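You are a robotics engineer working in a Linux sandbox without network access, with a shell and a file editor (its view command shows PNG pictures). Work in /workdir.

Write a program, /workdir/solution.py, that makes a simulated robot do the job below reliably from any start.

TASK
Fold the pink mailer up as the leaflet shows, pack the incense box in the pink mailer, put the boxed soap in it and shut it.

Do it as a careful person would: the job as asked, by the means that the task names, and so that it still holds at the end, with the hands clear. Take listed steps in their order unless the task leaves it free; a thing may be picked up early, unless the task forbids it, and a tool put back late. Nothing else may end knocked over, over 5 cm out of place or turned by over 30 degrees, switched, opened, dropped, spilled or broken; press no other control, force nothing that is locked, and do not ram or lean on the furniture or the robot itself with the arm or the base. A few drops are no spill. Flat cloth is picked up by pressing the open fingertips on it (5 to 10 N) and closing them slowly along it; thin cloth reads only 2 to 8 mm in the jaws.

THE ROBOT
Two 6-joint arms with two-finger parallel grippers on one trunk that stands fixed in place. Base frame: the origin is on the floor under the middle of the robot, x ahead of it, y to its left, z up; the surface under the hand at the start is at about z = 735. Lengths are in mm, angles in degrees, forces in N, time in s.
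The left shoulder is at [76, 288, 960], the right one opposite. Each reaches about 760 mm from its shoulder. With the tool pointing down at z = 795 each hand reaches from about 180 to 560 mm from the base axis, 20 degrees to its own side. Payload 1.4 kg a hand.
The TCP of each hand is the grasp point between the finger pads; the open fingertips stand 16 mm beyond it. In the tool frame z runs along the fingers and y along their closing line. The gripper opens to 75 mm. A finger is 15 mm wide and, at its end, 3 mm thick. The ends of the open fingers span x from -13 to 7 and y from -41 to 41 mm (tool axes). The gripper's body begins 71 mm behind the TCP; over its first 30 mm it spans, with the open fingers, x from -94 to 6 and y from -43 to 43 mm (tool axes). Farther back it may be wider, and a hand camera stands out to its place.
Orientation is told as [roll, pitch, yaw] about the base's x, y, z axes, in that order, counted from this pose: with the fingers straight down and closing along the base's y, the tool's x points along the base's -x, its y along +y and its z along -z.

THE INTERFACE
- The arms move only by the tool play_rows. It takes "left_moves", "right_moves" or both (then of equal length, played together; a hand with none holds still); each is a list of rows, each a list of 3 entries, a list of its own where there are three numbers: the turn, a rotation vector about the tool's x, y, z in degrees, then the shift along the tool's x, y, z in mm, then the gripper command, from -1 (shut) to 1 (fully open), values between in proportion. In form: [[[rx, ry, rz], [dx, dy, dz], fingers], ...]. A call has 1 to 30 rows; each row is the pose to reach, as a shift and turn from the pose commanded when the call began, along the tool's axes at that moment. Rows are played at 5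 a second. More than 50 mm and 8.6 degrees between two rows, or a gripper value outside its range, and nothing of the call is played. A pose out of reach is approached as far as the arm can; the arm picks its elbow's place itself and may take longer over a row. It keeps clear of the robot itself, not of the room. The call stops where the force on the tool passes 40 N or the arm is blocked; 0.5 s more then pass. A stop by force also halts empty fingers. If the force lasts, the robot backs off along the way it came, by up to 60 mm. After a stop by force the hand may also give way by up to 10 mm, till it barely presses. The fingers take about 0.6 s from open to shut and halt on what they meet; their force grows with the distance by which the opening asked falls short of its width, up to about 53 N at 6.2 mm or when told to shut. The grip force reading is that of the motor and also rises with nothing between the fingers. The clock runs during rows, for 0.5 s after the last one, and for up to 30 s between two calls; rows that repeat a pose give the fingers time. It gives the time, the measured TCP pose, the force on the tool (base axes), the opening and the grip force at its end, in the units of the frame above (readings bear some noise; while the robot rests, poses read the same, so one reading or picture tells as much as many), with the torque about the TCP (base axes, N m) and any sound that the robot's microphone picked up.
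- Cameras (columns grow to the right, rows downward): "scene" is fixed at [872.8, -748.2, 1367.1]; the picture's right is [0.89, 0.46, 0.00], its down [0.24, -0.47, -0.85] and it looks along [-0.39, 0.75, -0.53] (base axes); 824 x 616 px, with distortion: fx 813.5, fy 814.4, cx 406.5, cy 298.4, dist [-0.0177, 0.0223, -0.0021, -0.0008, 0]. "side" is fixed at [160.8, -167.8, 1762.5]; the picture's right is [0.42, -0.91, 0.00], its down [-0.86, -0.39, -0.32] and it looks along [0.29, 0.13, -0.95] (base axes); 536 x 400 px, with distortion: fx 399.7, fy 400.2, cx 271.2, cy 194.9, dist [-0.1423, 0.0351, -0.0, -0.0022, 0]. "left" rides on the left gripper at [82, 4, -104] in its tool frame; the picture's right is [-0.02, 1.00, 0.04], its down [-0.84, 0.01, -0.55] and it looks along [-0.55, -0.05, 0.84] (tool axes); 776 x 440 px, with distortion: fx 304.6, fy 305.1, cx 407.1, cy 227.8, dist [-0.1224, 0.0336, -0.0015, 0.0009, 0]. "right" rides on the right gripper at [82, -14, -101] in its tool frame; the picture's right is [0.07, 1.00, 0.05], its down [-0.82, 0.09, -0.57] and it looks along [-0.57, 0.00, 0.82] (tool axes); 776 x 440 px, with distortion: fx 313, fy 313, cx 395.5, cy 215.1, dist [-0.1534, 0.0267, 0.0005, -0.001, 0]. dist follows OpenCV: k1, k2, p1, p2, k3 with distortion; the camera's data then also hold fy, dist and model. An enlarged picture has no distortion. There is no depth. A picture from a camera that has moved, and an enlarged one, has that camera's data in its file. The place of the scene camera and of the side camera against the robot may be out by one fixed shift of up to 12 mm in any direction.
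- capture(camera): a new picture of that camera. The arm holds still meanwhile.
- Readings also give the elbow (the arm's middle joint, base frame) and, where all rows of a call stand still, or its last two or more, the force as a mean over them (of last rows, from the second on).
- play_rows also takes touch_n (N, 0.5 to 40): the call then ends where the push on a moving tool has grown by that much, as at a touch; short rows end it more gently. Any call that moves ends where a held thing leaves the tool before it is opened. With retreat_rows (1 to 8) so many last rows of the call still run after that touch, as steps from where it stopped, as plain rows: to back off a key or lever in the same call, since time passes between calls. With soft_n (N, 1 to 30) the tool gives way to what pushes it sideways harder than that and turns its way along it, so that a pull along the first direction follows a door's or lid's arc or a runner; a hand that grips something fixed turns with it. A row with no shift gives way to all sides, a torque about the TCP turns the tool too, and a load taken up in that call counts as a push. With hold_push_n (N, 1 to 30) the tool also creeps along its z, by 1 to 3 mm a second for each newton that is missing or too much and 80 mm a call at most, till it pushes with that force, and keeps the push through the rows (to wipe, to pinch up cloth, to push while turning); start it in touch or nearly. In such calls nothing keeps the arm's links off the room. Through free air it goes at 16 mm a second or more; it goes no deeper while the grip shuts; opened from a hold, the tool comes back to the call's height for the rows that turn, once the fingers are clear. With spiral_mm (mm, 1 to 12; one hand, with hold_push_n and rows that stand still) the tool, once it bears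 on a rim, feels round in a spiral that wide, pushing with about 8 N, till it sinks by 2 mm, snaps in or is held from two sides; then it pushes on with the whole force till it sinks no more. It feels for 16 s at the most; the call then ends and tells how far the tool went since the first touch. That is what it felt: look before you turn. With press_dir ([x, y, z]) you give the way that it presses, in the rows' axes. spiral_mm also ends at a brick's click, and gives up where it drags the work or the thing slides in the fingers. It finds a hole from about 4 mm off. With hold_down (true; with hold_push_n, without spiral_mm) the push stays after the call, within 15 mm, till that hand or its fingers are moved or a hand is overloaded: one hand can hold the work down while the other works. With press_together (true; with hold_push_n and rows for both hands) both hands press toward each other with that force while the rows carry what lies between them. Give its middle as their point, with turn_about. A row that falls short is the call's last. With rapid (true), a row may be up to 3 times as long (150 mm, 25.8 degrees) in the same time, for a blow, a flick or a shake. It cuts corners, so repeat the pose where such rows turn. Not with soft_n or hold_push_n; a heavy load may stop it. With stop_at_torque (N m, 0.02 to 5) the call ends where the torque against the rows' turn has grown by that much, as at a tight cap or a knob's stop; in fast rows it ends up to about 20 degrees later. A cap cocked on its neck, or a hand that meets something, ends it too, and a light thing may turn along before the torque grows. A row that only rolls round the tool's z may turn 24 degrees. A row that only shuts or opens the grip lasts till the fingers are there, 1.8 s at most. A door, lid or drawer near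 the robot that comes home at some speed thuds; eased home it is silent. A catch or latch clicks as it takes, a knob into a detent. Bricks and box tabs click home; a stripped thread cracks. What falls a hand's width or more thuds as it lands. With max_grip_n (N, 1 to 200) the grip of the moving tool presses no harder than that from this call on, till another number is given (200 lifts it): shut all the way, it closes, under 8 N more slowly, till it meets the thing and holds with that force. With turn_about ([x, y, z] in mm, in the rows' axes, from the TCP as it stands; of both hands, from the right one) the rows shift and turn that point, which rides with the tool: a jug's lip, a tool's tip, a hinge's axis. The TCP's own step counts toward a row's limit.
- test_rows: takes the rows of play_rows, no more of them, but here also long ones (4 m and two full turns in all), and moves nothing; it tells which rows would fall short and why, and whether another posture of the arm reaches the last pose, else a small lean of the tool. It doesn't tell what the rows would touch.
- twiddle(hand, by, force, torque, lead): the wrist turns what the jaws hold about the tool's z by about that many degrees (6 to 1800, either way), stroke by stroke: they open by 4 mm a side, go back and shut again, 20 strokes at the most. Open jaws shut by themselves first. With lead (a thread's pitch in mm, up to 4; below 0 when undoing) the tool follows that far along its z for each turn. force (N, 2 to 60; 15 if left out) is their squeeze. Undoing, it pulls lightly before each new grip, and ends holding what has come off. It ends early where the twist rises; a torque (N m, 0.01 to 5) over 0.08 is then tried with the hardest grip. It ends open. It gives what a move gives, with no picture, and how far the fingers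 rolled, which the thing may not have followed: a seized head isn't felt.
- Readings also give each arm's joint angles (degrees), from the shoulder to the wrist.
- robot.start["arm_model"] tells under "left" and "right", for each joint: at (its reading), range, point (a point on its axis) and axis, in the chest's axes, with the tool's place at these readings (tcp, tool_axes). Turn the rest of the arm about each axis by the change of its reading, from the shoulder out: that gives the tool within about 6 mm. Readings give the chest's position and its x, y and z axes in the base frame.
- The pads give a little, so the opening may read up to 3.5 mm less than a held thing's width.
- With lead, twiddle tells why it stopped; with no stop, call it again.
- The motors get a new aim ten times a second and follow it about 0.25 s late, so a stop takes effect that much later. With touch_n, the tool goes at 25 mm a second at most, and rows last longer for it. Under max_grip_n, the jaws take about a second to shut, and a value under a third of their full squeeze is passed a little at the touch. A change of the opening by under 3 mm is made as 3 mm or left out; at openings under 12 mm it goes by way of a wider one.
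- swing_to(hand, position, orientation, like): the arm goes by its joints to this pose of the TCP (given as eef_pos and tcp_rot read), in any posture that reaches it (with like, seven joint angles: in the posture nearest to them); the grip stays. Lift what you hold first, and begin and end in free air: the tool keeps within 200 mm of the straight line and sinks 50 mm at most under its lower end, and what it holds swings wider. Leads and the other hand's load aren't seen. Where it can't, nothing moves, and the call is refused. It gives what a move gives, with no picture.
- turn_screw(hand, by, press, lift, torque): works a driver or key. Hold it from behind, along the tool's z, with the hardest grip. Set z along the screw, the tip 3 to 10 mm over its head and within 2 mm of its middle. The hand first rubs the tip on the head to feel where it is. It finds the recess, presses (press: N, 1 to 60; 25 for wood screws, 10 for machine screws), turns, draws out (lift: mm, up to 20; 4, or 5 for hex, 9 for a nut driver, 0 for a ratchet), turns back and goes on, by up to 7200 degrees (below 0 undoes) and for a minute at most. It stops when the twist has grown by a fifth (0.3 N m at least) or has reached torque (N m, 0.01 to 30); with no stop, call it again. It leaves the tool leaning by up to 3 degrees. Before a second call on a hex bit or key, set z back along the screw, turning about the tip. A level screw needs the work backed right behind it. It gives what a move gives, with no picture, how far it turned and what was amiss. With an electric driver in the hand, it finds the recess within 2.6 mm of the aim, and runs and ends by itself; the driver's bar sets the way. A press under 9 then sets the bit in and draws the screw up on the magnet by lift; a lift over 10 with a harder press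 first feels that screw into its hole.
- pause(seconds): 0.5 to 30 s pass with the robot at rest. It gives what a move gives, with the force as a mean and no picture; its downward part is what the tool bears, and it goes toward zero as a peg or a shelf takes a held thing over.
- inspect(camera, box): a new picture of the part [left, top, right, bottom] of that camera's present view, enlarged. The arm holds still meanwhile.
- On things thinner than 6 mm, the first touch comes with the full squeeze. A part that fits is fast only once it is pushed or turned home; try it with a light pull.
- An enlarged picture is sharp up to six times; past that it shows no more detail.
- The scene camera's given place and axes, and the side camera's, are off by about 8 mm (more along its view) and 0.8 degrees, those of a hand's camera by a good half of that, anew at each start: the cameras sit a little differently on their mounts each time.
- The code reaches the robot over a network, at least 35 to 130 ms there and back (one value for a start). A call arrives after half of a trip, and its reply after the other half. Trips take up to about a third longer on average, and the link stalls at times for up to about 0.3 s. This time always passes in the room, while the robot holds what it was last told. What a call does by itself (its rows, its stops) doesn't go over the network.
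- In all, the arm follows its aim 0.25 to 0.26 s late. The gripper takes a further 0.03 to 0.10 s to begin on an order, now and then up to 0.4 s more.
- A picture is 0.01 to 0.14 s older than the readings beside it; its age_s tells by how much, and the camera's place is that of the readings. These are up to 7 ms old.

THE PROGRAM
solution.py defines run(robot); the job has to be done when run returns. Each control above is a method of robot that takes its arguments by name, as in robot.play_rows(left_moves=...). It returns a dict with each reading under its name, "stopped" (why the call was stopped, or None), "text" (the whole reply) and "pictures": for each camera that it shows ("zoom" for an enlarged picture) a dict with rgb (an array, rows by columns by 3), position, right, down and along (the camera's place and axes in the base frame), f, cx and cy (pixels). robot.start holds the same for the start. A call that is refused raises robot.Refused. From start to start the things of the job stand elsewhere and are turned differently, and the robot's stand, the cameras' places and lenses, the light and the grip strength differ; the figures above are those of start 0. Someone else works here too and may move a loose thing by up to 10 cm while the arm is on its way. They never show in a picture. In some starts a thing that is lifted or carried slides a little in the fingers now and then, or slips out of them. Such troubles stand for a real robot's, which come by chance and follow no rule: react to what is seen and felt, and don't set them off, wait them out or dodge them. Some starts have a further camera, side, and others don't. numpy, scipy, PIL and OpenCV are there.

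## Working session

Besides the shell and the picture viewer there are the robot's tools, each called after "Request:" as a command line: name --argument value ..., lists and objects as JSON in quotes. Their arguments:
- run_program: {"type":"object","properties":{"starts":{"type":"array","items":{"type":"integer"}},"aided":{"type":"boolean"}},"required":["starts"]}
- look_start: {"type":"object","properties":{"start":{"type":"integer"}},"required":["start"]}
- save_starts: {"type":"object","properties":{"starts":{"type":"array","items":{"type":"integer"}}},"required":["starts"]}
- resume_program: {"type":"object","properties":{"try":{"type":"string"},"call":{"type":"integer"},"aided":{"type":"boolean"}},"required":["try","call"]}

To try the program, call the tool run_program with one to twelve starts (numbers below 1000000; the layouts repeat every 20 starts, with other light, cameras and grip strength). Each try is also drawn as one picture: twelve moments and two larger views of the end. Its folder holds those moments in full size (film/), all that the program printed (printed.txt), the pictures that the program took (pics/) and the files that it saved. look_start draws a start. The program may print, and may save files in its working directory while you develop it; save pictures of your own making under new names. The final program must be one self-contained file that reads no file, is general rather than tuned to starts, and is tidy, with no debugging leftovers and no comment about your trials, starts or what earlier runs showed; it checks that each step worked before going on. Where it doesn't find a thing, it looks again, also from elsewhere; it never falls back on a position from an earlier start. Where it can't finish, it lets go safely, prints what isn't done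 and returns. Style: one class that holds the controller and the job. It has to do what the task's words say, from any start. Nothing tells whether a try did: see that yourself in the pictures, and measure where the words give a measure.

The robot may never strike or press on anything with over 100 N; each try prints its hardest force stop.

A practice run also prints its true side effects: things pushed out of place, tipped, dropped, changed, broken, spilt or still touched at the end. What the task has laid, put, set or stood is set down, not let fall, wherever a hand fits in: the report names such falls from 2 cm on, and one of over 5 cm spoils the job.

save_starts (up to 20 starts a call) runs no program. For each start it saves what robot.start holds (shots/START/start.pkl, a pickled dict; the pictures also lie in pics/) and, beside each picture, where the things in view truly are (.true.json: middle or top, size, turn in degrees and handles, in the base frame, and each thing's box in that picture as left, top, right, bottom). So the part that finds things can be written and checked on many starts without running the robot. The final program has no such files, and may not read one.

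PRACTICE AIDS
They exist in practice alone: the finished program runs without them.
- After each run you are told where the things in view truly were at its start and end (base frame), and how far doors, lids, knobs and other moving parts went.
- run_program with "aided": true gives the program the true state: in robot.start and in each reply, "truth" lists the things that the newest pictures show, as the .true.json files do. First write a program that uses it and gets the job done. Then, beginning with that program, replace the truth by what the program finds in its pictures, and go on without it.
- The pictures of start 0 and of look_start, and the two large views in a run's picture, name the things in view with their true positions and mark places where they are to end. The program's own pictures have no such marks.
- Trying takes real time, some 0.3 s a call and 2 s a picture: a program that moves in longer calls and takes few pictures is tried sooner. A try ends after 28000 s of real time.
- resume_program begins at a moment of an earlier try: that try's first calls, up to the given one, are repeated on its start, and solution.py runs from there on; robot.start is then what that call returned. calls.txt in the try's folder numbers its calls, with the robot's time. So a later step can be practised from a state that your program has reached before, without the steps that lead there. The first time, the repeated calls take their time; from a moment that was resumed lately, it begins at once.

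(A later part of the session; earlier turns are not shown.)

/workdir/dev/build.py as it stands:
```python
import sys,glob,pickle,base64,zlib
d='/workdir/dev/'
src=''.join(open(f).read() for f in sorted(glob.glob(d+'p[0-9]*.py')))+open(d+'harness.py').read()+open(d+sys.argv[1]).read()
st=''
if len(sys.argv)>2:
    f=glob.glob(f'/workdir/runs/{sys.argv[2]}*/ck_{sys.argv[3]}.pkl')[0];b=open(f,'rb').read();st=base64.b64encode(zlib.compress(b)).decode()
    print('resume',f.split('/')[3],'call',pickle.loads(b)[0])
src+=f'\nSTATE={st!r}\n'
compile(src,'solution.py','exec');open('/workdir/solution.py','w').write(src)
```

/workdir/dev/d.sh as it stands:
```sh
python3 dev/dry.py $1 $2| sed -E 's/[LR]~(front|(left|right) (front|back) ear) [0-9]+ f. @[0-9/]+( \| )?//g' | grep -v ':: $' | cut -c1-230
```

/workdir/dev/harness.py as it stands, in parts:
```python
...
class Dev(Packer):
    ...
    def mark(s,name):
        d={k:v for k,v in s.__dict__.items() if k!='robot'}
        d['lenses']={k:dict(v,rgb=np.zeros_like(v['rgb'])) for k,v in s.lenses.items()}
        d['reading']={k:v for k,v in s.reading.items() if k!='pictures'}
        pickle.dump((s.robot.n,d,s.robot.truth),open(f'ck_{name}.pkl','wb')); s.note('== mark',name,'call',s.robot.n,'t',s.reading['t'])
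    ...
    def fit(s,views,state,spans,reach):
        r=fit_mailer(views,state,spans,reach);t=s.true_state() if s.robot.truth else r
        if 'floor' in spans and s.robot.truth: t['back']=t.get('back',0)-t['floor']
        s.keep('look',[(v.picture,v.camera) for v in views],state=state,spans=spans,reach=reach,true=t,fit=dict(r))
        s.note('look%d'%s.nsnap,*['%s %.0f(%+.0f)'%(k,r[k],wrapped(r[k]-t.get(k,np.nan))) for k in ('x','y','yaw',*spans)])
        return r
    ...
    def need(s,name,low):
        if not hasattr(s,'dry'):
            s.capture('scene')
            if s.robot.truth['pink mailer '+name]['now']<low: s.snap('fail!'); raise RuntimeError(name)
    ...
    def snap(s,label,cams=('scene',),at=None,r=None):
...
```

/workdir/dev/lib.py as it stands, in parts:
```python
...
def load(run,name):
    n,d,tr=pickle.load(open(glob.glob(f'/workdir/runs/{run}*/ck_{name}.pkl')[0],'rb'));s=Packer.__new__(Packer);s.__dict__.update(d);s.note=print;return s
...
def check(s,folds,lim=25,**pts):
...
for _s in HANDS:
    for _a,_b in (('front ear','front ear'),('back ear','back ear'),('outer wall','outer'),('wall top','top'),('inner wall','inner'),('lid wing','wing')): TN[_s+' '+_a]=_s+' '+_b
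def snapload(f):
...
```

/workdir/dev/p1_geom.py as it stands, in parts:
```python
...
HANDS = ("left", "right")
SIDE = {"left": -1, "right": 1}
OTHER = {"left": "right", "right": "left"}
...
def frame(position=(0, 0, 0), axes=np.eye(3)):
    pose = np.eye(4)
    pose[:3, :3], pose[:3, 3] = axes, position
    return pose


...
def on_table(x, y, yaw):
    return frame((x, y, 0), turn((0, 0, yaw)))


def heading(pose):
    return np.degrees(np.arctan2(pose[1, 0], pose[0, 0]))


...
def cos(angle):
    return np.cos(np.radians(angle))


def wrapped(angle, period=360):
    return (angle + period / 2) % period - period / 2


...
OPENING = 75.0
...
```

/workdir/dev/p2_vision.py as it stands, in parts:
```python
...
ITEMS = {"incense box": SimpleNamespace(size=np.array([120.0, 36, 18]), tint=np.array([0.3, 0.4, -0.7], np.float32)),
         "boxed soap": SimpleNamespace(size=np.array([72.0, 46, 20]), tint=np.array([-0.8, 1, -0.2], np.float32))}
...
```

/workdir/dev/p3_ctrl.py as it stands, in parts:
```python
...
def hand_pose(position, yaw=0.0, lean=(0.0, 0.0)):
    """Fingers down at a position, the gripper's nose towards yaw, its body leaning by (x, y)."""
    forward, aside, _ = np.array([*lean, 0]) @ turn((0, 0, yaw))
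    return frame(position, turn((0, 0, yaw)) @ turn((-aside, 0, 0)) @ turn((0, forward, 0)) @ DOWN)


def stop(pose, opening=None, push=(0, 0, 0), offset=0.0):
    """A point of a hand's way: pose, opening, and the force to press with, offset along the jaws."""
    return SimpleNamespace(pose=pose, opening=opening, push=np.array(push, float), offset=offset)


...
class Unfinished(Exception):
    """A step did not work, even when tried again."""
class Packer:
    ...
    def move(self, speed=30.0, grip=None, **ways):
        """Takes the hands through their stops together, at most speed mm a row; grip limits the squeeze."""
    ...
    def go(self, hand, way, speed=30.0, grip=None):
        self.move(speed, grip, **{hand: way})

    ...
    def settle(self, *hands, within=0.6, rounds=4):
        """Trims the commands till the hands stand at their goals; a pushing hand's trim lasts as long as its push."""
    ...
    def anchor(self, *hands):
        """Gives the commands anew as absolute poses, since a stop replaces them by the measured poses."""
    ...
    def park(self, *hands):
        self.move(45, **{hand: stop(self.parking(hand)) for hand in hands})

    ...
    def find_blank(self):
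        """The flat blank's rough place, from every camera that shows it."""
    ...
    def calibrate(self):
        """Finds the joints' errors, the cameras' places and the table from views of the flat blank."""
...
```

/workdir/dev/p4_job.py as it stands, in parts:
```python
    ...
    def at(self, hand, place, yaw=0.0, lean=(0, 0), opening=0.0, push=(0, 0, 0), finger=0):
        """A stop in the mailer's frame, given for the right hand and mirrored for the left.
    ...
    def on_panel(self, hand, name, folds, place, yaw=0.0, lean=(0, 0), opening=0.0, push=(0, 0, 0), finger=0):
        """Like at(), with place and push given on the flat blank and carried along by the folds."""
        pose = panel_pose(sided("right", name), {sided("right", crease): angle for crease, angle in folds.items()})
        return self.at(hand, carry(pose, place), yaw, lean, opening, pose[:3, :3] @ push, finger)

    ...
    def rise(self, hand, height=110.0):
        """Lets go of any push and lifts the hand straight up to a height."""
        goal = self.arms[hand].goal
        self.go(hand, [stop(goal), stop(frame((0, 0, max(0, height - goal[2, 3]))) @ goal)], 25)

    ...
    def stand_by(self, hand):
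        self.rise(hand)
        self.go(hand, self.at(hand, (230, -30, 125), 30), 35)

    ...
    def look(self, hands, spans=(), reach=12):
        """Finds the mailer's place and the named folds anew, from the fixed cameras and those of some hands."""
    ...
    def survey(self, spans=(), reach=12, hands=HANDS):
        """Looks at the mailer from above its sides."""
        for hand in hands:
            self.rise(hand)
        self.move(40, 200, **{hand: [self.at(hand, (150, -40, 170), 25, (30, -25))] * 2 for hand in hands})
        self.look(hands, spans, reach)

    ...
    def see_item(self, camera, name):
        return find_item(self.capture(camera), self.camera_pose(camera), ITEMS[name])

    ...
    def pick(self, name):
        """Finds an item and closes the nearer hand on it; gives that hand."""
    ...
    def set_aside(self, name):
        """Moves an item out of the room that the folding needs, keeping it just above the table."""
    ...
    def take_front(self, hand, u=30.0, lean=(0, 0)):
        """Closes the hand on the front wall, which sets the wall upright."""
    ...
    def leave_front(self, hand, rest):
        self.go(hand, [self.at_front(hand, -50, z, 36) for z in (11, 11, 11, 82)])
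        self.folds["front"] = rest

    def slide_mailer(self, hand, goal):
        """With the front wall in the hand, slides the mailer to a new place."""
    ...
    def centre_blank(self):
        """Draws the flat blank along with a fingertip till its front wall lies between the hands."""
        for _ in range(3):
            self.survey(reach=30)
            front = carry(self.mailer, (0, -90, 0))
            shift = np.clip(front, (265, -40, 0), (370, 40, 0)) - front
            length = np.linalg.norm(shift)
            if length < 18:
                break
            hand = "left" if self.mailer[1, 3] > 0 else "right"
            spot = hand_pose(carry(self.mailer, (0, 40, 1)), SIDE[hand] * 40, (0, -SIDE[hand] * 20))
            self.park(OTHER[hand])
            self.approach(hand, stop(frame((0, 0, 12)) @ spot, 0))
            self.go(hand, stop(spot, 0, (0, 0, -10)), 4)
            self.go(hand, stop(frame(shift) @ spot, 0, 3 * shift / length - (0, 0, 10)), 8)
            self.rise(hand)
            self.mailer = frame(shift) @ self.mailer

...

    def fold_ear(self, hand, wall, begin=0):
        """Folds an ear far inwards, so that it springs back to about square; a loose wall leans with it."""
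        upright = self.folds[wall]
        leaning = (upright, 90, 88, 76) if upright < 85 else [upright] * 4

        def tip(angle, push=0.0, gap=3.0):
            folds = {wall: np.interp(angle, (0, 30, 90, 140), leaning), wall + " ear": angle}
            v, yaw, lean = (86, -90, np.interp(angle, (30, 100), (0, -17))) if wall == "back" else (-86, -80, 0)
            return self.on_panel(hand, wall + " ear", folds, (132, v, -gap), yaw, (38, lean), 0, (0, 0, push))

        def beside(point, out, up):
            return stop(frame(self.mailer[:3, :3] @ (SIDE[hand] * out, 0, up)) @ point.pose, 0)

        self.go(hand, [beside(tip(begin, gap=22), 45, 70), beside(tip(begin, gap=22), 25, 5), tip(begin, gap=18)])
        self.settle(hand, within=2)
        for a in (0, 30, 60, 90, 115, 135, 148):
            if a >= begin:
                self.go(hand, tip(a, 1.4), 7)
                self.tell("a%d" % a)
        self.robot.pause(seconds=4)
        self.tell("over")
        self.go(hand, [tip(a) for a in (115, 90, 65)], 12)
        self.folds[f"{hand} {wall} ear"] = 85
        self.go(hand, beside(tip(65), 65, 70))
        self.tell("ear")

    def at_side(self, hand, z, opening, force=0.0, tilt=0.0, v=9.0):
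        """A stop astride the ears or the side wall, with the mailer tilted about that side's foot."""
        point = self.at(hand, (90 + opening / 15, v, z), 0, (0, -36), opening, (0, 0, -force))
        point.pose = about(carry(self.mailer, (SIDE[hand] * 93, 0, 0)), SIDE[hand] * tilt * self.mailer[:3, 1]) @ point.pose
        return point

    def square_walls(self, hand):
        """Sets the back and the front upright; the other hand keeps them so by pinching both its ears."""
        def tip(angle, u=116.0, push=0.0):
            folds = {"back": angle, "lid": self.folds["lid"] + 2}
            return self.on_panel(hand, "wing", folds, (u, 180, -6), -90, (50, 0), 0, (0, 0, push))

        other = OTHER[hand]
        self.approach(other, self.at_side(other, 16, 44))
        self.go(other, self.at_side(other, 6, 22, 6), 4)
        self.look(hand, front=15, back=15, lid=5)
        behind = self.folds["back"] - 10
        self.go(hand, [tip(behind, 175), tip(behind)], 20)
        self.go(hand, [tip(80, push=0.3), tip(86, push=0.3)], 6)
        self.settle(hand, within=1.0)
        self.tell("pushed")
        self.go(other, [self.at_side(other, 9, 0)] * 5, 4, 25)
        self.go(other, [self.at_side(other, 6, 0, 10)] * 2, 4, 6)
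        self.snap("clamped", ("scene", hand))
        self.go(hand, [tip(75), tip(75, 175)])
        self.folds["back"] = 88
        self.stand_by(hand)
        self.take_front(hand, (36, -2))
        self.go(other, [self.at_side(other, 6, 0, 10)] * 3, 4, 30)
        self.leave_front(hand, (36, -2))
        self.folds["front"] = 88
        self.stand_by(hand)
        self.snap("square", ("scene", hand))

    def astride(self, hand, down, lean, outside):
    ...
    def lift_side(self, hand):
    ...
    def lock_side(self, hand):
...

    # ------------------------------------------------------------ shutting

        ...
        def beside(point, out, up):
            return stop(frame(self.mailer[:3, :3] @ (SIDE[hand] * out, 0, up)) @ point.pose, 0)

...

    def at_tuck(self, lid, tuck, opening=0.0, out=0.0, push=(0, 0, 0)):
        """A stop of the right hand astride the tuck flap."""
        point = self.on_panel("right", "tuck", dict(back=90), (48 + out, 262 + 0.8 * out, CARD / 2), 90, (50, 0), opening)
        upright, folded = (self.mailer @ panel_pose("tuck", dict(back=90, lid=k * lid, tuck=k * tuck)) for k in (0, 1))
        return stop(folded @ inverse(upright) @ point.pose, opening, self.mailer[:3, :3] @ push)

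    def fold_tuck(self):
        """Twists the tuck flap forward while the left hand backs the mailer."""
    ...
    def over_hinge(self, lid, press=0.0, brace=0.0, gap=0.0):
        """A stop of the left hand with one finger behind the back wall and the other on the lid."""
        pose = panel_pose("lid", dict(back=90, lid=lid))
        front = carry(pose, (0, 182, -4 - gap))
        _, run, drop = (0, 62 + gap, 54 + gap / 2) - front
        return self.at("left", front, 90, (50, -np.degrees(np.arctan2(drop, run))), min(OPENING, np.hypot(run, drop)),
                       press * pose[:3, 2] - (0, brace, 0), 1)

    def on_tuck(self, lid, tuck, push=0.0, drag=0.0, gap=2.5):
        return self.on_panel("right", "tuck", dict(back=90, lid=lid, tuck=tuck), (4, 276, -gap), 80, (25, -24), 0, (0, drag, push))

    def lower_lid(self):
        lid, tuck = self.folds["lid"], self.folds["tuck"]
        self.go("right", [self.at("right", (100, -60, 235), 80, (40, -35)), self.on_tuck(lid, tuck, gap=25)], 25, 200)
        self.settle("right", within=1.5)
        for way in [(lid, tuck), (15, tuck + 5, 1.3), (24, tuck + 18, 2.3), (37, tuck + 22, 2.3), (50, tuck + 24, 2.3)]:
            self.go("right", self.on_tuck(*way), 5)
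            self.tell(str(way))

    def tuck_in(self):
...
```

```bash
cd /workdir/dev; python3 - <<'E'
s=open('p4_job.py').read()
s=s.replace('''        self.move(40, 200, **{hand: [self.at(hand, (150, -40, 170), 25, (30, -25))] * 2 for hand in hands})
''','''        x, y = np.clip(self.mailer[:2, 3], (370, -30), (420, 30))
        self.move(40, 200, **{hand: [stop(hand_pose((x - 40, y - s * 160, 170), s * 25, (-25, -s * 30)), 0)] * 2
                              for hand, s in SIDE.items() if hand in hands})
''')
s=s.replace("(265, -40, 0), (370, 40, 0)","(275, -40, 0), (325, 40, 0)").replace("if length < 18:","if length < 15:")
a=s.index('    def fold_ear(');b=s.index('    def at_side(')
s=s[:a]+'''    def beside(self, hand, point, out, up):
        return stop(frame(self.mailer[:3, :3] @ (SIDE[hand] * out, 0, up)) @ point.pose, 0)

    def sweep(self, hand, tip, name, far, push):
        """Pushes a flap far inwards with a fingertip, so that it springs back to about square."""
        begin = max(0, self.folds[name] - 20)
        self.go(hand, [self.beside(hand, tip(begin, gap=22), *way) for way in [(70, 40), (30, 5), (0, 0)]])
        self.settle(hand, within=2)
        self.go(hand, [tip(angle, push) for angle in np.linspace(begin, far, 7)], 7)
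        self.robot.pause(seconds=4)
        self.snap("over")
        self.go(hand, [tip(angle) for angle in (120, 95, 70)], 12)
        self.go(hand, self.beside(hand, tip(65), 75, 40))
        self.folds[name] = 85

    def fold_ear(self, hand, wall, least):
        """Folds an ear in; a wall that isn't held leans along with it."""
        def tip(angle, push=0.0, gap=3.0):
            upright = self.folds[wall]
            leaning = (upright, 90, 88, 76) if upright < 84 else [upright] * 4
            folds = {wall: np.interp(angle, (0, 30, 90, 140), leaning), wall + " ear": angle}
            v, yaw, lean = (86, -90, np.interp(angle, (30, 100), (0, -17))) if wall == "back" else (-86, -80, 0)
            return self.on_panel(hand, wall + " ear", folds, (132, v, -gap), yaw, (38, lean), 0, (0, 0, push))

        name = f"{hand} {wall} ear"
        for far in (148, 154, 160):
            self.sweep(hand, tip, name, far, 1.4)
            self.survey({wall: (56, 96), name: (0, 110)}, hands=[hand])
            if self.folds[name] > least:
                return
        raise Unfinished(f"the {name} does not stay folded")

    def fold_ears(self):
        self.stand_by("left")
        self.take_front("right", lean=(36, 0))
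        self.slide_mailer("right", on_table(415, 0, -90))
        self.survey({"back": (60, 96)}, 15, ["left"])
        for wall in ("back", "front"):
            self.fold_ear("left", wall, 77)
        self.leave_front("right", 78)
        self.survey({"front": (56, 96), "back": (56, 96)})
        self.mark("left")
        self.square_walls("right")
        self.mark("square")
        for wall in ("back", "front"):
            self.fold_ear("right", wall, 84)

'''+s[b:]
s=s.replace("        self.look(hand, front=15, back=15, lid=5)\n","")
s=s.replace('''        self.take_front(hand, (36, -2))''','''        self.take_front(hand, lean=(36, -2))''').replace('''        self.leave_front(hand, (36, -2))
        self.folds["front"] = 88
        self.stand_by(hand)
        self.snap("square", ("scene", hand))
''','''        self.leave_front(hand, 88)
        self.survey({"front": (70, 96), "back": (70, 96)}, hands=[hand])
''').replace('self.snap("clamped", ("scene", hand))','self.snap("clamped")')
a=s.index('    # ------------------------------------------------------------ shutting');b=s.index('    def at_tuck(')
s=s[:a]+'''    def leave_side(self, hand):
        self.go(hand, [self.at_side(hand, 12, 32)] * 3 + [self.at_side(hand, 85, 32, v=-12)], grip=200)
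        self.stand_by(hand)

    def fold_sides(self):
        self.stand_by("right")
        self.lift_side("right")
        self.need("right outer wall", 80)
        self.lock_side("right")
        self.need("right inner wall", 75)
        self.go("right", self.at_side("right", 11, 30), 6)
        self.settle("right", within=2)
        self.go("right", [self.at_side("right", 9, 0)] * 5, 4, 30)
        self.leave_side("left")
        self.survey(hands=["left"])
        self.mark("one")
        self.stand_by("left")
        self.lift_side("left")
        self.need("left outer wall", 80)
        self.lock_side("left")
        self.need("left inner wall", 75)
        for hand in HANDS:
            self.leave_side(hand)
        self.folds.update(front=89, back=89)
        self.survey({"lid": (-4, 20)})

    # ------------------------------------------------------------ packing

    def put_in(self, name, v):
        """Lays an item across the mailer's floor, with its middle at v."""
        def spot(z, opening=0.0):
            return self.at(hand, (0, v if z < 90 else -12, z), 90, opening=opening)

        hand = self.pick(name)
        self.rise(hand, 20)
        self.go(hand, [self.at(hand, (230, -15, 25), 45), self.at(hand, (180, -15, 90), 80), spot(90)], 18)
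        self.settle(hand, within=2)
        self.go(hand, spot(35), 10)
        self.settle(hand, within=1)
        self.go(hand, spot(9), 4)
        self.snap("down")
        opening = ITEMS[name].size[1] + 7
        self.go(hand, [spot(10, opening)] * 3 + [spot(45, opening)], 10, 200)
        return hand

    def pack_incense(self):
        """Lays the incense box in and pushes it to the back wall, where the hand doesn't fit."""
        self.park(*HANDS)
        hand = self.put_in("incense box", 2)
        self.go(hand, [self.at(hand, (0, -25, z), 90) for z in (45, 45, 45, 11)], 10)
        self.go(hand, self.at(hand, (0, 15, 11), 90, (0, -18), 0, (0, 0.5, 0)), 4)
        self.snap("pushed")
        self.go(hand, [self.at(hand, (0, 5, 14), 90, (0, -15)), self.at(hand, (0, -20, 90), 90)])
        self.go(hand, [self.at(hand, (-50, -20, 90), 90, opening=OPENING)] * 2)
        self.see_item(hand, "incense box")
        self.park(hand)

    def pack_soap(self):
        hand = self.put_in("boxed soap", -13)
        self.rise(hand, 90)
        self.go(hand, [self.at(hand, (-50, -20, 90), 90, opening=OPENING)] * 2)
        self.see_item(hand, "boxed soap")
        self.see_item(hand, "incense box")
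        self.stand_by(hand)

    # ------------------------------------------------------------ shutting

    def fold_wing(self, hand):
        def tip(angle, push=0.0, gap=3.0):
            folds = dict(back=self.folds["back"], lid=self.folds["lid"] + 2 * push * cos(angle), wing=angle)
            return self.on_panel(hand, "wing", folds, (124, 176, -gap), -90, (38, np.interp(angle, (30, 100), (0, -17))),
                                 0, (0, 0, push))

        name = f"{hand} wing"
        self.take_front(OTHER[hand], lean=(36, 0))
        for far in (148, 154, 160):
            self.sweep(hand, tip, name, far, 2.2)
            self.survey({"lid": (-4, 20), name: (0, 110)}, hands=[hand])
            if self.folds[name] > 80:
                return self.leave_front(OTHER[hand], 89)
        raise Unfinished(f"the {name} does not stay folded")

    def fold_wings(self):
        for hand in HANDS:
            self.survey({"lid": (-4, 20)})
            self.fold_wing(hand)

'''+s[b:]
s+='''
    def shut_lid(self):
        self.stand_by("right")
        self.take_front("left")
        self.slide_mailer("left", on_table(420, 0, -71))
        self.leave_front("left", 89)
        self.survey({"lid": (-4, 20)})
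        self.mark("turned")
        self.fold_tuck()
        self.survey({"lid": (-4, 24), "tuck": (0, 70)})
        self.lower_lid()
        self.tuck_in()
        self.move(3, right=self.on_tuck(67, 100, gap=6), left=self.over_hinge(72, 4))
        self.go("right", [self.on_tuck(67, 100, gap=18), self.at("right", (150, -90, 95), 40, (26, -20))], 15)
        self.folds.update(lid=72, tuck=100)
        self.look(["right"], {"lid": (54, 90), "tuck": (50, 116)})
        self.go("left", [self.over_hinge(*way) for way in [(80, 4), (88, 5), (90, 10)]], 3)
        self.robot.pause(seconds=4)
        self.rise("left", 150)
        self.folds.update(lid=90, tuck=90)
        self.survey({"lid": (44, 94)})
'''
open('p4_job.py','w').write(s)
E
cat > e.py <<'E'
def experiment(s):
    steps=[('cal',lambda:(s.find_blank(),s.park(*HANDS),s.anchor(*HANDS),s.calibrate())),('aside',lambda:[s.set_aside(n) for n in ITEMS]),('front',s.fold_front),('back',s.fold_back),('ears',s.fold_ears),('sides',s.fold_sides),('incense',s.pack_incense),('soap',s.pack_soap),('wings',s.fold_wings),('shut',s.shut_lid)]
    for n,f in steps[getattr(s,'step',0):]:
        f(); s.step=getattr(s,'step',0)+1; s.snap(n+'!'); s.mark(n)
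E
cat > ed.py <<'E'
def experiment(s):
    s.park(*HANDS);s.mailer=on_table(345,0,-90);s.folds.update(front=76,back=79,lid=6);s.survey()
    s.see_item=lambda c,n:s.places[n]; s.holds=lambda *a:True; s.need=lambda *a:0
    s.places={'incense box':on_table(390,425,-60),'boxed soap':on_table(390,-425,60)}
    for f in (s.fold_ears,s.fold_sides,s.pack_incense,s.pack_soap,s.fold_wings,s.shut_lid):
        print('==',f.__name__);f()
E
cd ..; python3 dev/build.py ed.py 025 over; time sh dev/d.sh 22 6 | grep -v "^lock_side\|^lift_side\|^tuck_in"
```

```text
resume 025_start14 call 96
== fold_ears
square_walls:1087<fold_ears:1066 :: R~right wing 2 f+ @1/2
square_walls:1088<fold_ears:1066 :: R~right wing 2 f- @1/2
square_walls:1091<fold_ears:1066 :: R~right wing 3 f+ @0/5
square_walls:1092<fold_ears:1066 :: R~right wing 3 f+ @0/2
square_walls:1094<fold_ears:1066 :: R~right wing 3 f- @0/2
leave_front:946<square_walls:1099 :: arms 19 wrist/f- @3/4
sweep:1032<fold_ear:1050 :: R~right wing 1 body @6/7
== fold_sides
fold_sides:1164<experiment:1421 :: R~right outer 0 f- @4/5 | 
leave_side:1153<fold_sides:1165 :: R~right outer 0 f- @0/4 | 
rise:778<stand_by:789 :: R~right outer 0 f- @0/2 | 
stand_by:790<leave_side:1154 :: R~right outer 0 f- @0/1 | 
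rise:778<survey:816 :: R~right outer 0 f- @0/2 | 
survey:818<fold_sides:1166 :: R~right outer 0 f- @0/2 | 
rise:778<stand_by:789 :: R~right outer 0 f- @0/2 | 
stand_by:790<fold_sides:1168 :: R~right outer 0 f- @0/1 | 
approach:783<lift_side:1117 :: R~right outer 0 f- @0/1 | 
approach:784<lift_side:1117 :: R~right outer 0 f- @0/1 | 
approach:785<lift_side:1117 :: R~right outer 0 f- @0/1 | 
leave_side:1153<fold_sides:1174 :: R~right outer 1 f- @0/4 | 
rise:778<stand_by:789 :: R~right outer 1 f- @0/2 | 
stand_by:790<leave_side:1154 :: R~right outer 1 f- @0/1 | 
== pack_incense
put_in:1187<pack_incense:1200 :: L~left wing 1 body @1/3
put_in:1189<pack_incense:1200 :: L~tuck 0 wrist @0/1
put_in:1191<pack_incense:1200 :: L~tuck 1 wrist @0/1 | L~lid 1 wrist @0/1 | L~right wing 1 wrist @0/1
put_in:1194<pack_incense:1200 :: L~tuck 1 wrist @0/4 | L~lid 1 wrist @3/4
pack_incense:1201<experiment:1421 :: L~tuck 1 wrist @3/4 | L~right wing 1 wrist @3/4
pack_incense:1202<experiment:1421 :: L~tuck 0 wrist @0/1 | L~right inner 4 f- @0/1 | L~right top 5 f- @0/1
park:664<pack_incense:1207 :: L~tuck 1 f+ @0/1
== pack_soap
put_in:1187<pack_soap:1210 :: R~right wing 2 body @1/3
put_in:1189<pack_soap:1210 :: R~tuck 1 wrist @0/1
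put_in:1191<pack_soap:1210 :: R~tuck 1 wrist @0/1 | R~left wing 1 wrist @0/1
put_in:1194<pack_soap:1210 :: R~tuck 1 wrist @3/4
rise:778<pack_soap:1211 :: R~tuck 1 wrist @0/2
stand_by:790<pack_soap:1215 :: R~tuck 0 body @0/1
== fold_wings
sweep:1032<fold_wing:1228 :: L~left wing 4 f+ @0/7
sweep:1032<fold_wing:1228 :: L~tuck 1 wrist @0/7 | R~right wing 4 f- @0/7
== shut_lid
fold_tuck:1252<shut_lid:1304 :: ik right -9 [  9.  41.  44.  85.  38. -94.] @0/4
fold_tuck:1254<shut_lid:1304 :: L~back 2 f- @0/6 | R~tuck 1 f- @1/6
fold_tuck:1256<shut_lid:1304 :: L~back 2 f- @0/3 | R~tuck 1 f- @0/3
fold_tuck:1259<shut_lid:1304 :: L~back 2 f- @2/4
fold_tuck:1260<shut_lid:1304 :: L~back 5 f+ @0/4
shut_lid:1308<experiment:1421 :: L~lid 1 f- @0/1 | L~back 1 f+ @0/1 | 
shut_lid:1309<experiment:1421 :: L~lid 1 f- @1/2 | L~back 1 f+ @1/2 | L~tuck 0 f- @1/2
shut_lid:1312<experiment:1421 :: L~lid 1 f- @0/3 | L~back 1 f+ @0/3
rise:778<shut_lid:1314 :: L~lid 2 f- @0/2 | L~back 1 f+ @0/2
dry: rows 1644 calls 232
real	0m30.254s
user	0m29.677s
sys	0m0.123s
```

```bash
cd /workdir; cat > /tmp/t.py <<'E'
exec(open('/workdir/dev/lib.py').read())
s=load('052','locked')
F=dict(front=89,back=89,lid=7,**{f'{h} {n}':90 for h in HANDS for n in ('outer','top','inner','front ear','back ear')})
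for x,y,yaw in [(400,0,-60),(400,0,-50),(380,-20,-50),(380,-20,-43)]:
    s.mailer=on_table(x,y,yaw);print(x,y,yaw)
    for v,z,o,l in [(-15,90,36,0),(2,45,43,0),(2,9,43,0),(-13,9,53,0),(-25,11,0,0),(15,11,0,-18)]:
        print('  ',v,z,check(s,F,15,left=s.at('left',(0,v,z),90,(0,l),o)).replace('table','t').replace('floor','f'))
E
python3 /tmp/t.py | sed -E 's/\| [tf] [0-9]+ f. //g'
```

```text
400 0 -60
   -15 90 L q[ 43  57  48  73  88 -18]
   2 45 L q[ 42  61  52  66  88 -20] | lid 6 f+ | tuck 1 wrist | right wing 6 f+
   2 9 L q[ 42  63  56  60  88 -20] | lid 5 wrist | tuck 2 wrist | right front ear 14 f- | right back ear 14 f+ | right wing 6 wrist | right outer 12 f- | right top 10 f+ | right inner 10 f+
   -13 9 L q[ 43  62  58  58  88 -18] | front 2 f- | right front ear 13 f- | right back ear 14 f+ | right outer 12 f+ | right top 10 f+ | right inner 10 f-
   -25 11 L q[ 45  61  60  58  88 -17] | right outer 14 f- | right top 12 f- | right inner 12 f+
   15 11 L q[ 47  59  65  50 106 -15] | right front ear 9 f- | right outer 6 f- | right top 4 f- | right inner 4 f-
400 0 -50
   -15 90 L q[43 59 46 74 88 -9]
   2 45 L q[ 41  61  51  66  88 -11] | lid 6 f+ | tuck 6 wrist | right wing 6 f+
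   2 9 L q[ 41  64  55  60  88 -10] | lid 10 f+ | tuck 4 wrist | right front ear 14 f- | right back ear 14 f+ | right wing 10 f+ | right outer 12 f- | right top 10 f+ | right inner 10 f+
   -13 9 L q[43 63 56 60 88 -9] | front 2 f- | right front ear 13 f- | right back ear 14 f+ | right outer 12 f+ | right top 10 f+ | right inner 10 f-
   -25 11 L q[44 63 57 60 88 -7] | right outer 14 f- | right top 12 f- | right inner 12 f+
   15 11 L q[ 46  63  59  56 106  -6] | right front ear 9 f- | right outer 6 f- | right top 4 f- | right inner 4 f-
380 -20 -50
   -15 90 L q[46 59 45 74 88 -5]
   2 45 L q[44 61 52 66 88 -7] | lid 6 f+ | tuck 8 wrist | right wing 6 f+
   2 9 L q[44 64 55 60 88 -7] | lid 10 f+ | tuck 5 wrist | right front ear 14 f- | right back ear 14 f+ | right wing 10 f+ | right outer 12 f- | right top 10 f+ | right inner 10 f+
   -13 9 L q[46 63 56 60 88 -6] | front 2 f- | right front ear 13 f- | right back ear 14 f+ | right outer 12 f+ | right top 10 f+ | right inner 10 f-
   -25 11 L q[47 63 56 60 88 -4] | right outer 14 f- | right top 12 f- | right inner 12 f+
   15 11 L q[ 49  63  57  58 106  -2] | right front ear 9 f- | right outer 6 f- | right top 4 f- | right inner 4 f-
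380 -20 -43
   -15 90 L q[45 60 44 75 88  1]
   2 45 L q[43 61 52 66 88 -1] | lid 6 f+ | tuck 12 body | right wing 6 f+
   2 9 L q[43 63 55 60 88 -1] | lid 10 f+ | tuck 5 wrist | right front ear 14 f- | right back ear 14 f+ | right wing 10 f+ | right outer 12 f- | right top 10 f+ | right inner 10 f+
   -13 9 L q[45 64 55 60 88  1] | front 2 f- | right front ear 13 f- | right back ear 14 f+ | right outer 12 f+ | right top 10 f+ | right inner 10 f-
   -25 11 L q[47 64 54 61 88  2] | right outer 14 f- | right top 12 f- | right inner 12 f+
   15 11 L q[ 48  66  52  63 106   4] | right front ear 9 f- | right outer 6 f- | right top 4 f- | right inner 4 f-
```

```bash
cd /workdir/dev; python3 - <<'E'
s=open('p4_job.py').read()
a=s.index('    def put_in(');b=s.index('    # ------------------------------------------------------------ shutting')
s=s[:a]+'''    def turn_mailer(self, hand, goal):
        self.stand_by(OTHER[hand])
        self.take_front(hand)
        self.slide_mailer(hand, goal)
        self.leave_front(hand, 89)
        self.survey({"lid": (-4, 20)})

    def put_in(self, name, v, lean):
        """Lays an item across the floor with its middle at v; the mailer is turned so that the wrist clears the lid."""
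        def spot(z, opening=0.0):
            return self.at(hand, (6, np.interp(z, (40, 90), (v, -20)), z), 90, (0, lean), opening)

        hand = "left" if self.places[name][1, 3] > 0 else "right"
        self.turn_mailer(hand, on_table(390, SIDE[hand] * 10, -90 - SIDE[hand] * 40))
        self.park(*HANDS)
        hand = self.pick(name)
        self.rise(hand, 20)
        self.go(hand, [self.at(hand, (240, -25, 25), 70), self.at(hand, (190, -25, 90), 90), spot(90)], 18)
        self.settle(hand, within=2)
        self.go(hand, spot(35), 10)
        self.settle(hand, within=1)
        self.go(hand, spot(9), 4)
        self.snap("down")
        opening = ITEMS[name].size[1] + 5
        self.go(hand, [spot(10, opening)] * 3 + [spot(40, opening)], 10, 200)
        return hand

    def pack_incense(self):
        """Lays the incense box in and pushes it to the back wall, where the hand doesn't fit."""
        hand = self.put_in("incense box", 4, -4)
        self.go(hand, [self.at(hand, (6, -24, z), 90) for z in (40, 40, 40, 11)], 10)
        self.go(hand, self.at(hand, (6, 16, 11), 90, (10, -18), 0, (0, 0.5, 0)), 4)
        self.snap("pushed")
        self.go(hand, [self.at(hand, (6, 5, 14), 90, (10, -15)), self.at(hand, (6, -20, 90), 90)])
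        self.go(hand, [self.at(hand, (-50, -20, 90), 90, opening=OPENING)] * 2)
        self.see_item(hand, "incense box")
        self.survey({"lid": (-4, 20)})

    def pack_soap(self):
        hand = self.put_in("boxed soap", -12, 0)
        self.rise(hand, 90)
        self.go(hand, [self.at(hand, (-50, -20, 90), 90, opening=OPENING)] * 2)
        self.see_item(hand, "boxed soap")
        self.see_item(hand, "incense box")
        self.survey({"lid": (-4, 20)})
        self.turn_mailer(hand, on_table(415, 0, -90))

'''+s[b:]
s=s.replace('''        self.stand_by("right")
        self.take_front("left")
        self.slide_mailer("left", on_table(420, 0, -71))
        self.leave_front("left", 89)
        self.survey({"lid": (-4, 20)})
''','''        self.turn_mailer("left", on_table(420, 0, -71))
''')
s=s.replace('''        self.go(hand, self.at(hand, (230, -30, 125), 30), 35)''','''        self.go(hand, stop(hand_pose((self.mailer[0, 3] - 35, -SIDE[hand] * 240, 125), SIDE[hand] * 30), 0), 35)''')
s=s.replace('''        self.stand_by(OTHER[hand])
        self.take_front(hand)
''','''        self.rise(OTHER[hand])
        self.park(OTHER[hand])
        self.take_front(hand)
''')
open('p4_job.py','w').write(s)
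E
cat > ed.py <<'E'
def experiment(s):
    s.park(*HANDS);s.mailer=on_table(415,0,-90);s.folds.update(front=89,back=89,lid=7,**{f'{h} {n}':90 for h in HANDS for n in ('outer','top','inner','front ear','back ear')});s.survey()
    s.see_item=lambda c,n:s.places[n]; s.holds=lambda *a:True; s.need=lambda *a:0
    s.places={'incense box':on_table(390,425,-60),'boxed soap':on_table(390,-425,60)}
    for f in (s.pack_incense,s.pack_soap,s.fold_wings,s.shut_lid):
        print('==',f.__name__);f()
E
cd ..; python3 dev/build.py ed.py 025 over; time sh dev/d.sh 22 6 | grep -v "^lock_side\|^lift_side\|^tuck_in\|^shut_lid\|^fold_tuck"; python3 dev/build.py e.py
```

```text
resume 025_start14 call 96
== pack_incense
slide_mailer:956<turn_mailer:1184 :: L~left wing 1 cam @0/8 | 
survey:818<turn_mailer:1186 :: L~tuck 0 f+ @0/2 | L~left wing 5 f+ @0/2
put_in:1198<pack_incense:1210 :: shelf 0  @0/3
pack_incense:1215<experiment:1428 :: ik left -27 [ 44.  72.  18.  85.  80. -30.] @1/2 | L~tuck 1 cam @0/2
rise:778<survey:816 :: ik left -27 [ 44.  72.  18.  85.  80. -30.] @0/2 | L~tuck 0 f+ @1/2
rise:778<survey:816 :: L~tuck 0 f+ @0/2
survey:818<pack_incense:1217 :: L~tuck 0 f+ @0/2 | L~lid 0 f+ @0/2 | L~left wing 2 f- @0/2
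== pack_soap
slide_mailer:956<turn_mailer:1184 :: R~right inner 1 f+ @0/8 | R~right wing 0 cam @2/8 | 
survey:818<turn_mailer:1186 :: R~tuck 0 f- @0/2 | R~right wing 5 f- @0/2
put_in:1198<pack_soap:1220 :: shelf 0  @0/3
pack_soap:1222<experiment:1428 :: ik right -32 [ 45.  72.  18.  85.  78. -32.] @1/2 | R~tuck 1 cam @1/2
rise:778<survey:816 :: R~tuck 1 cam @0/2
rise:778<survey:816 :: ik right -32 [ 45.  72.  18.  85.  78. -32.] @0/2 | R~tuck 1 cam @0/2
survey:818<pack_soap:1225 :: R~tuck 0 f- @0/2 | R~lid 0 f- @0/2 | R~right wing 2 f+ @0/2
approach:783<take_front:936 :: R~right wing 2 f- @0/1 | R~tuck 0 body @0/1
== fold_wings
sweep:1032<fold_wing:1239 :: L~left wing 4 f+ @0/7
sweep:1032<fold_wing:1239 :: L~tuck 1 wrist @0/7 | R~right wing 4 f- @0/7
== shut_lid
rise:778<shut_lid:1321 :: L~lid 2 f- @0/2 | L~back 1 f+ @0/2
dry: rows 1042 calls 150
real	0m18.984s
user	0m19.020s
sys	0m0.075s
```

```bash
cd /workdir/dev; python3 - <<'E'
s=open('p4_job.py').read()
s=s.replace('''        x, y = np.clip(self.mailer[:2, 3], (370, -30), (420, 30))
        self.move(40, 200, **{hand: [stop(hand_pose((x - 40, y - s * 160, 170), s * 25, (-25, -s * 30)), 0)] * 2
''','''        middle = on_table(*np.clip([*self.mailer[:2, 3], wrapped(heading(self.mailer) + 90) / 2], (370, -30, -20), (420, 30, 20)))
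        self.move(40, 200, **{hand: [stop(middle @ hand_pose((-45, -s * 160, 170), s * 25, (-25, -s * 30)), 0)] * 2
''')
s=s.replace('''        self.go(hand, [self.at(hand, (-50, -20, 90), 90, opening=OPENING)] * 2)
''','''        self.go(hand, [self.at(hand, (6, -20, 90), 90)] * 3)
''')
s=s.replace('on_table(390, SIDE[hand] * 10, -90 - SIDE[hand] * 40)','on_table(415, 0, -90 - SIDE[hand] * 40)')
s=s.replace('''        self.go(hand, [self.at(hand, (240, -25, 25), 70), self.at(hand, (190, -25, 90), 90), spot(90)], 18)
''','''        way = [stop(hand_pose((300, -SIDE[hand] * y, z), SIDE[hand] * 85)) for y, z in [(260, 25), (140, 90)]]
        self.go(hand, way + [self.at(hand, (90, -25, 90), 90), spot(90)], 18)
''')
open('p4_job.py','w').write(s)
E
cd ..; python3 dev/build.py ed.py 025 over; time sh dev/d.sh 22 8 | grep -v "^lock_side\|^lift_side\|^tuck_in\|^shut_lid\|^fold_tuck\|^slide_"; python3 dev/build.py e.py
```

```text
resume 025_start14 call 96
== pack_incense
survey:818<turn_mailer:1186 :: L~tuck 7 f+ @0/2
survey:818<pack_incense:1218 :: L~tuck 0 body @0/2
== pack_soap
survey:818<turn_mailer:1186 :: R~tuck 7 f- @0/2
survey:818<pack_soap:1226 :: R~tuck 0 body @0/2
approach:783<take_front:936 :: R~tuck 6 f- @0/1
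== fold_wings
sweep:1032<fold_wing:1240 :: L~left wing 4 f+ @0/7
sweep:1032<fold_wing:1240 :: L~tuck 1 wrist @0/7 | R~right wing 4 f- @0/7
== shut_lid
rise:778<shut_lid:1322 :: L~lid 2 f- @0/2 | L~back 1 f+ @0/2
dry: rows 1041 calls 150
real	0m19.157s
user	0m19.157s
sys	0m0.082s
```

```bash
cd /workdir/dev; python3 - <<'E'
s=open('p4_job.py').read()
s=s.replace('wrapped(heading(self.mailer) + 90) / 2], (370, -30, -20), (420, 30, 20)','wrapped(heading(self.mailer) + 90) * 0.7], (370, -30, -28), (420, 30, 28)')
s=s.replace('''        self.see_item(hand, "incense box")
        self.survey(''','''        self.see_item(hand, "incense box")
        self.go(hand, self.at(hand, (100, -45, 100), 70))
        self.survey(''')
open('p4_job.py','w').write(s)
E
cd ..; python3 dev/build.py e.py
```

```text
(no output)
```

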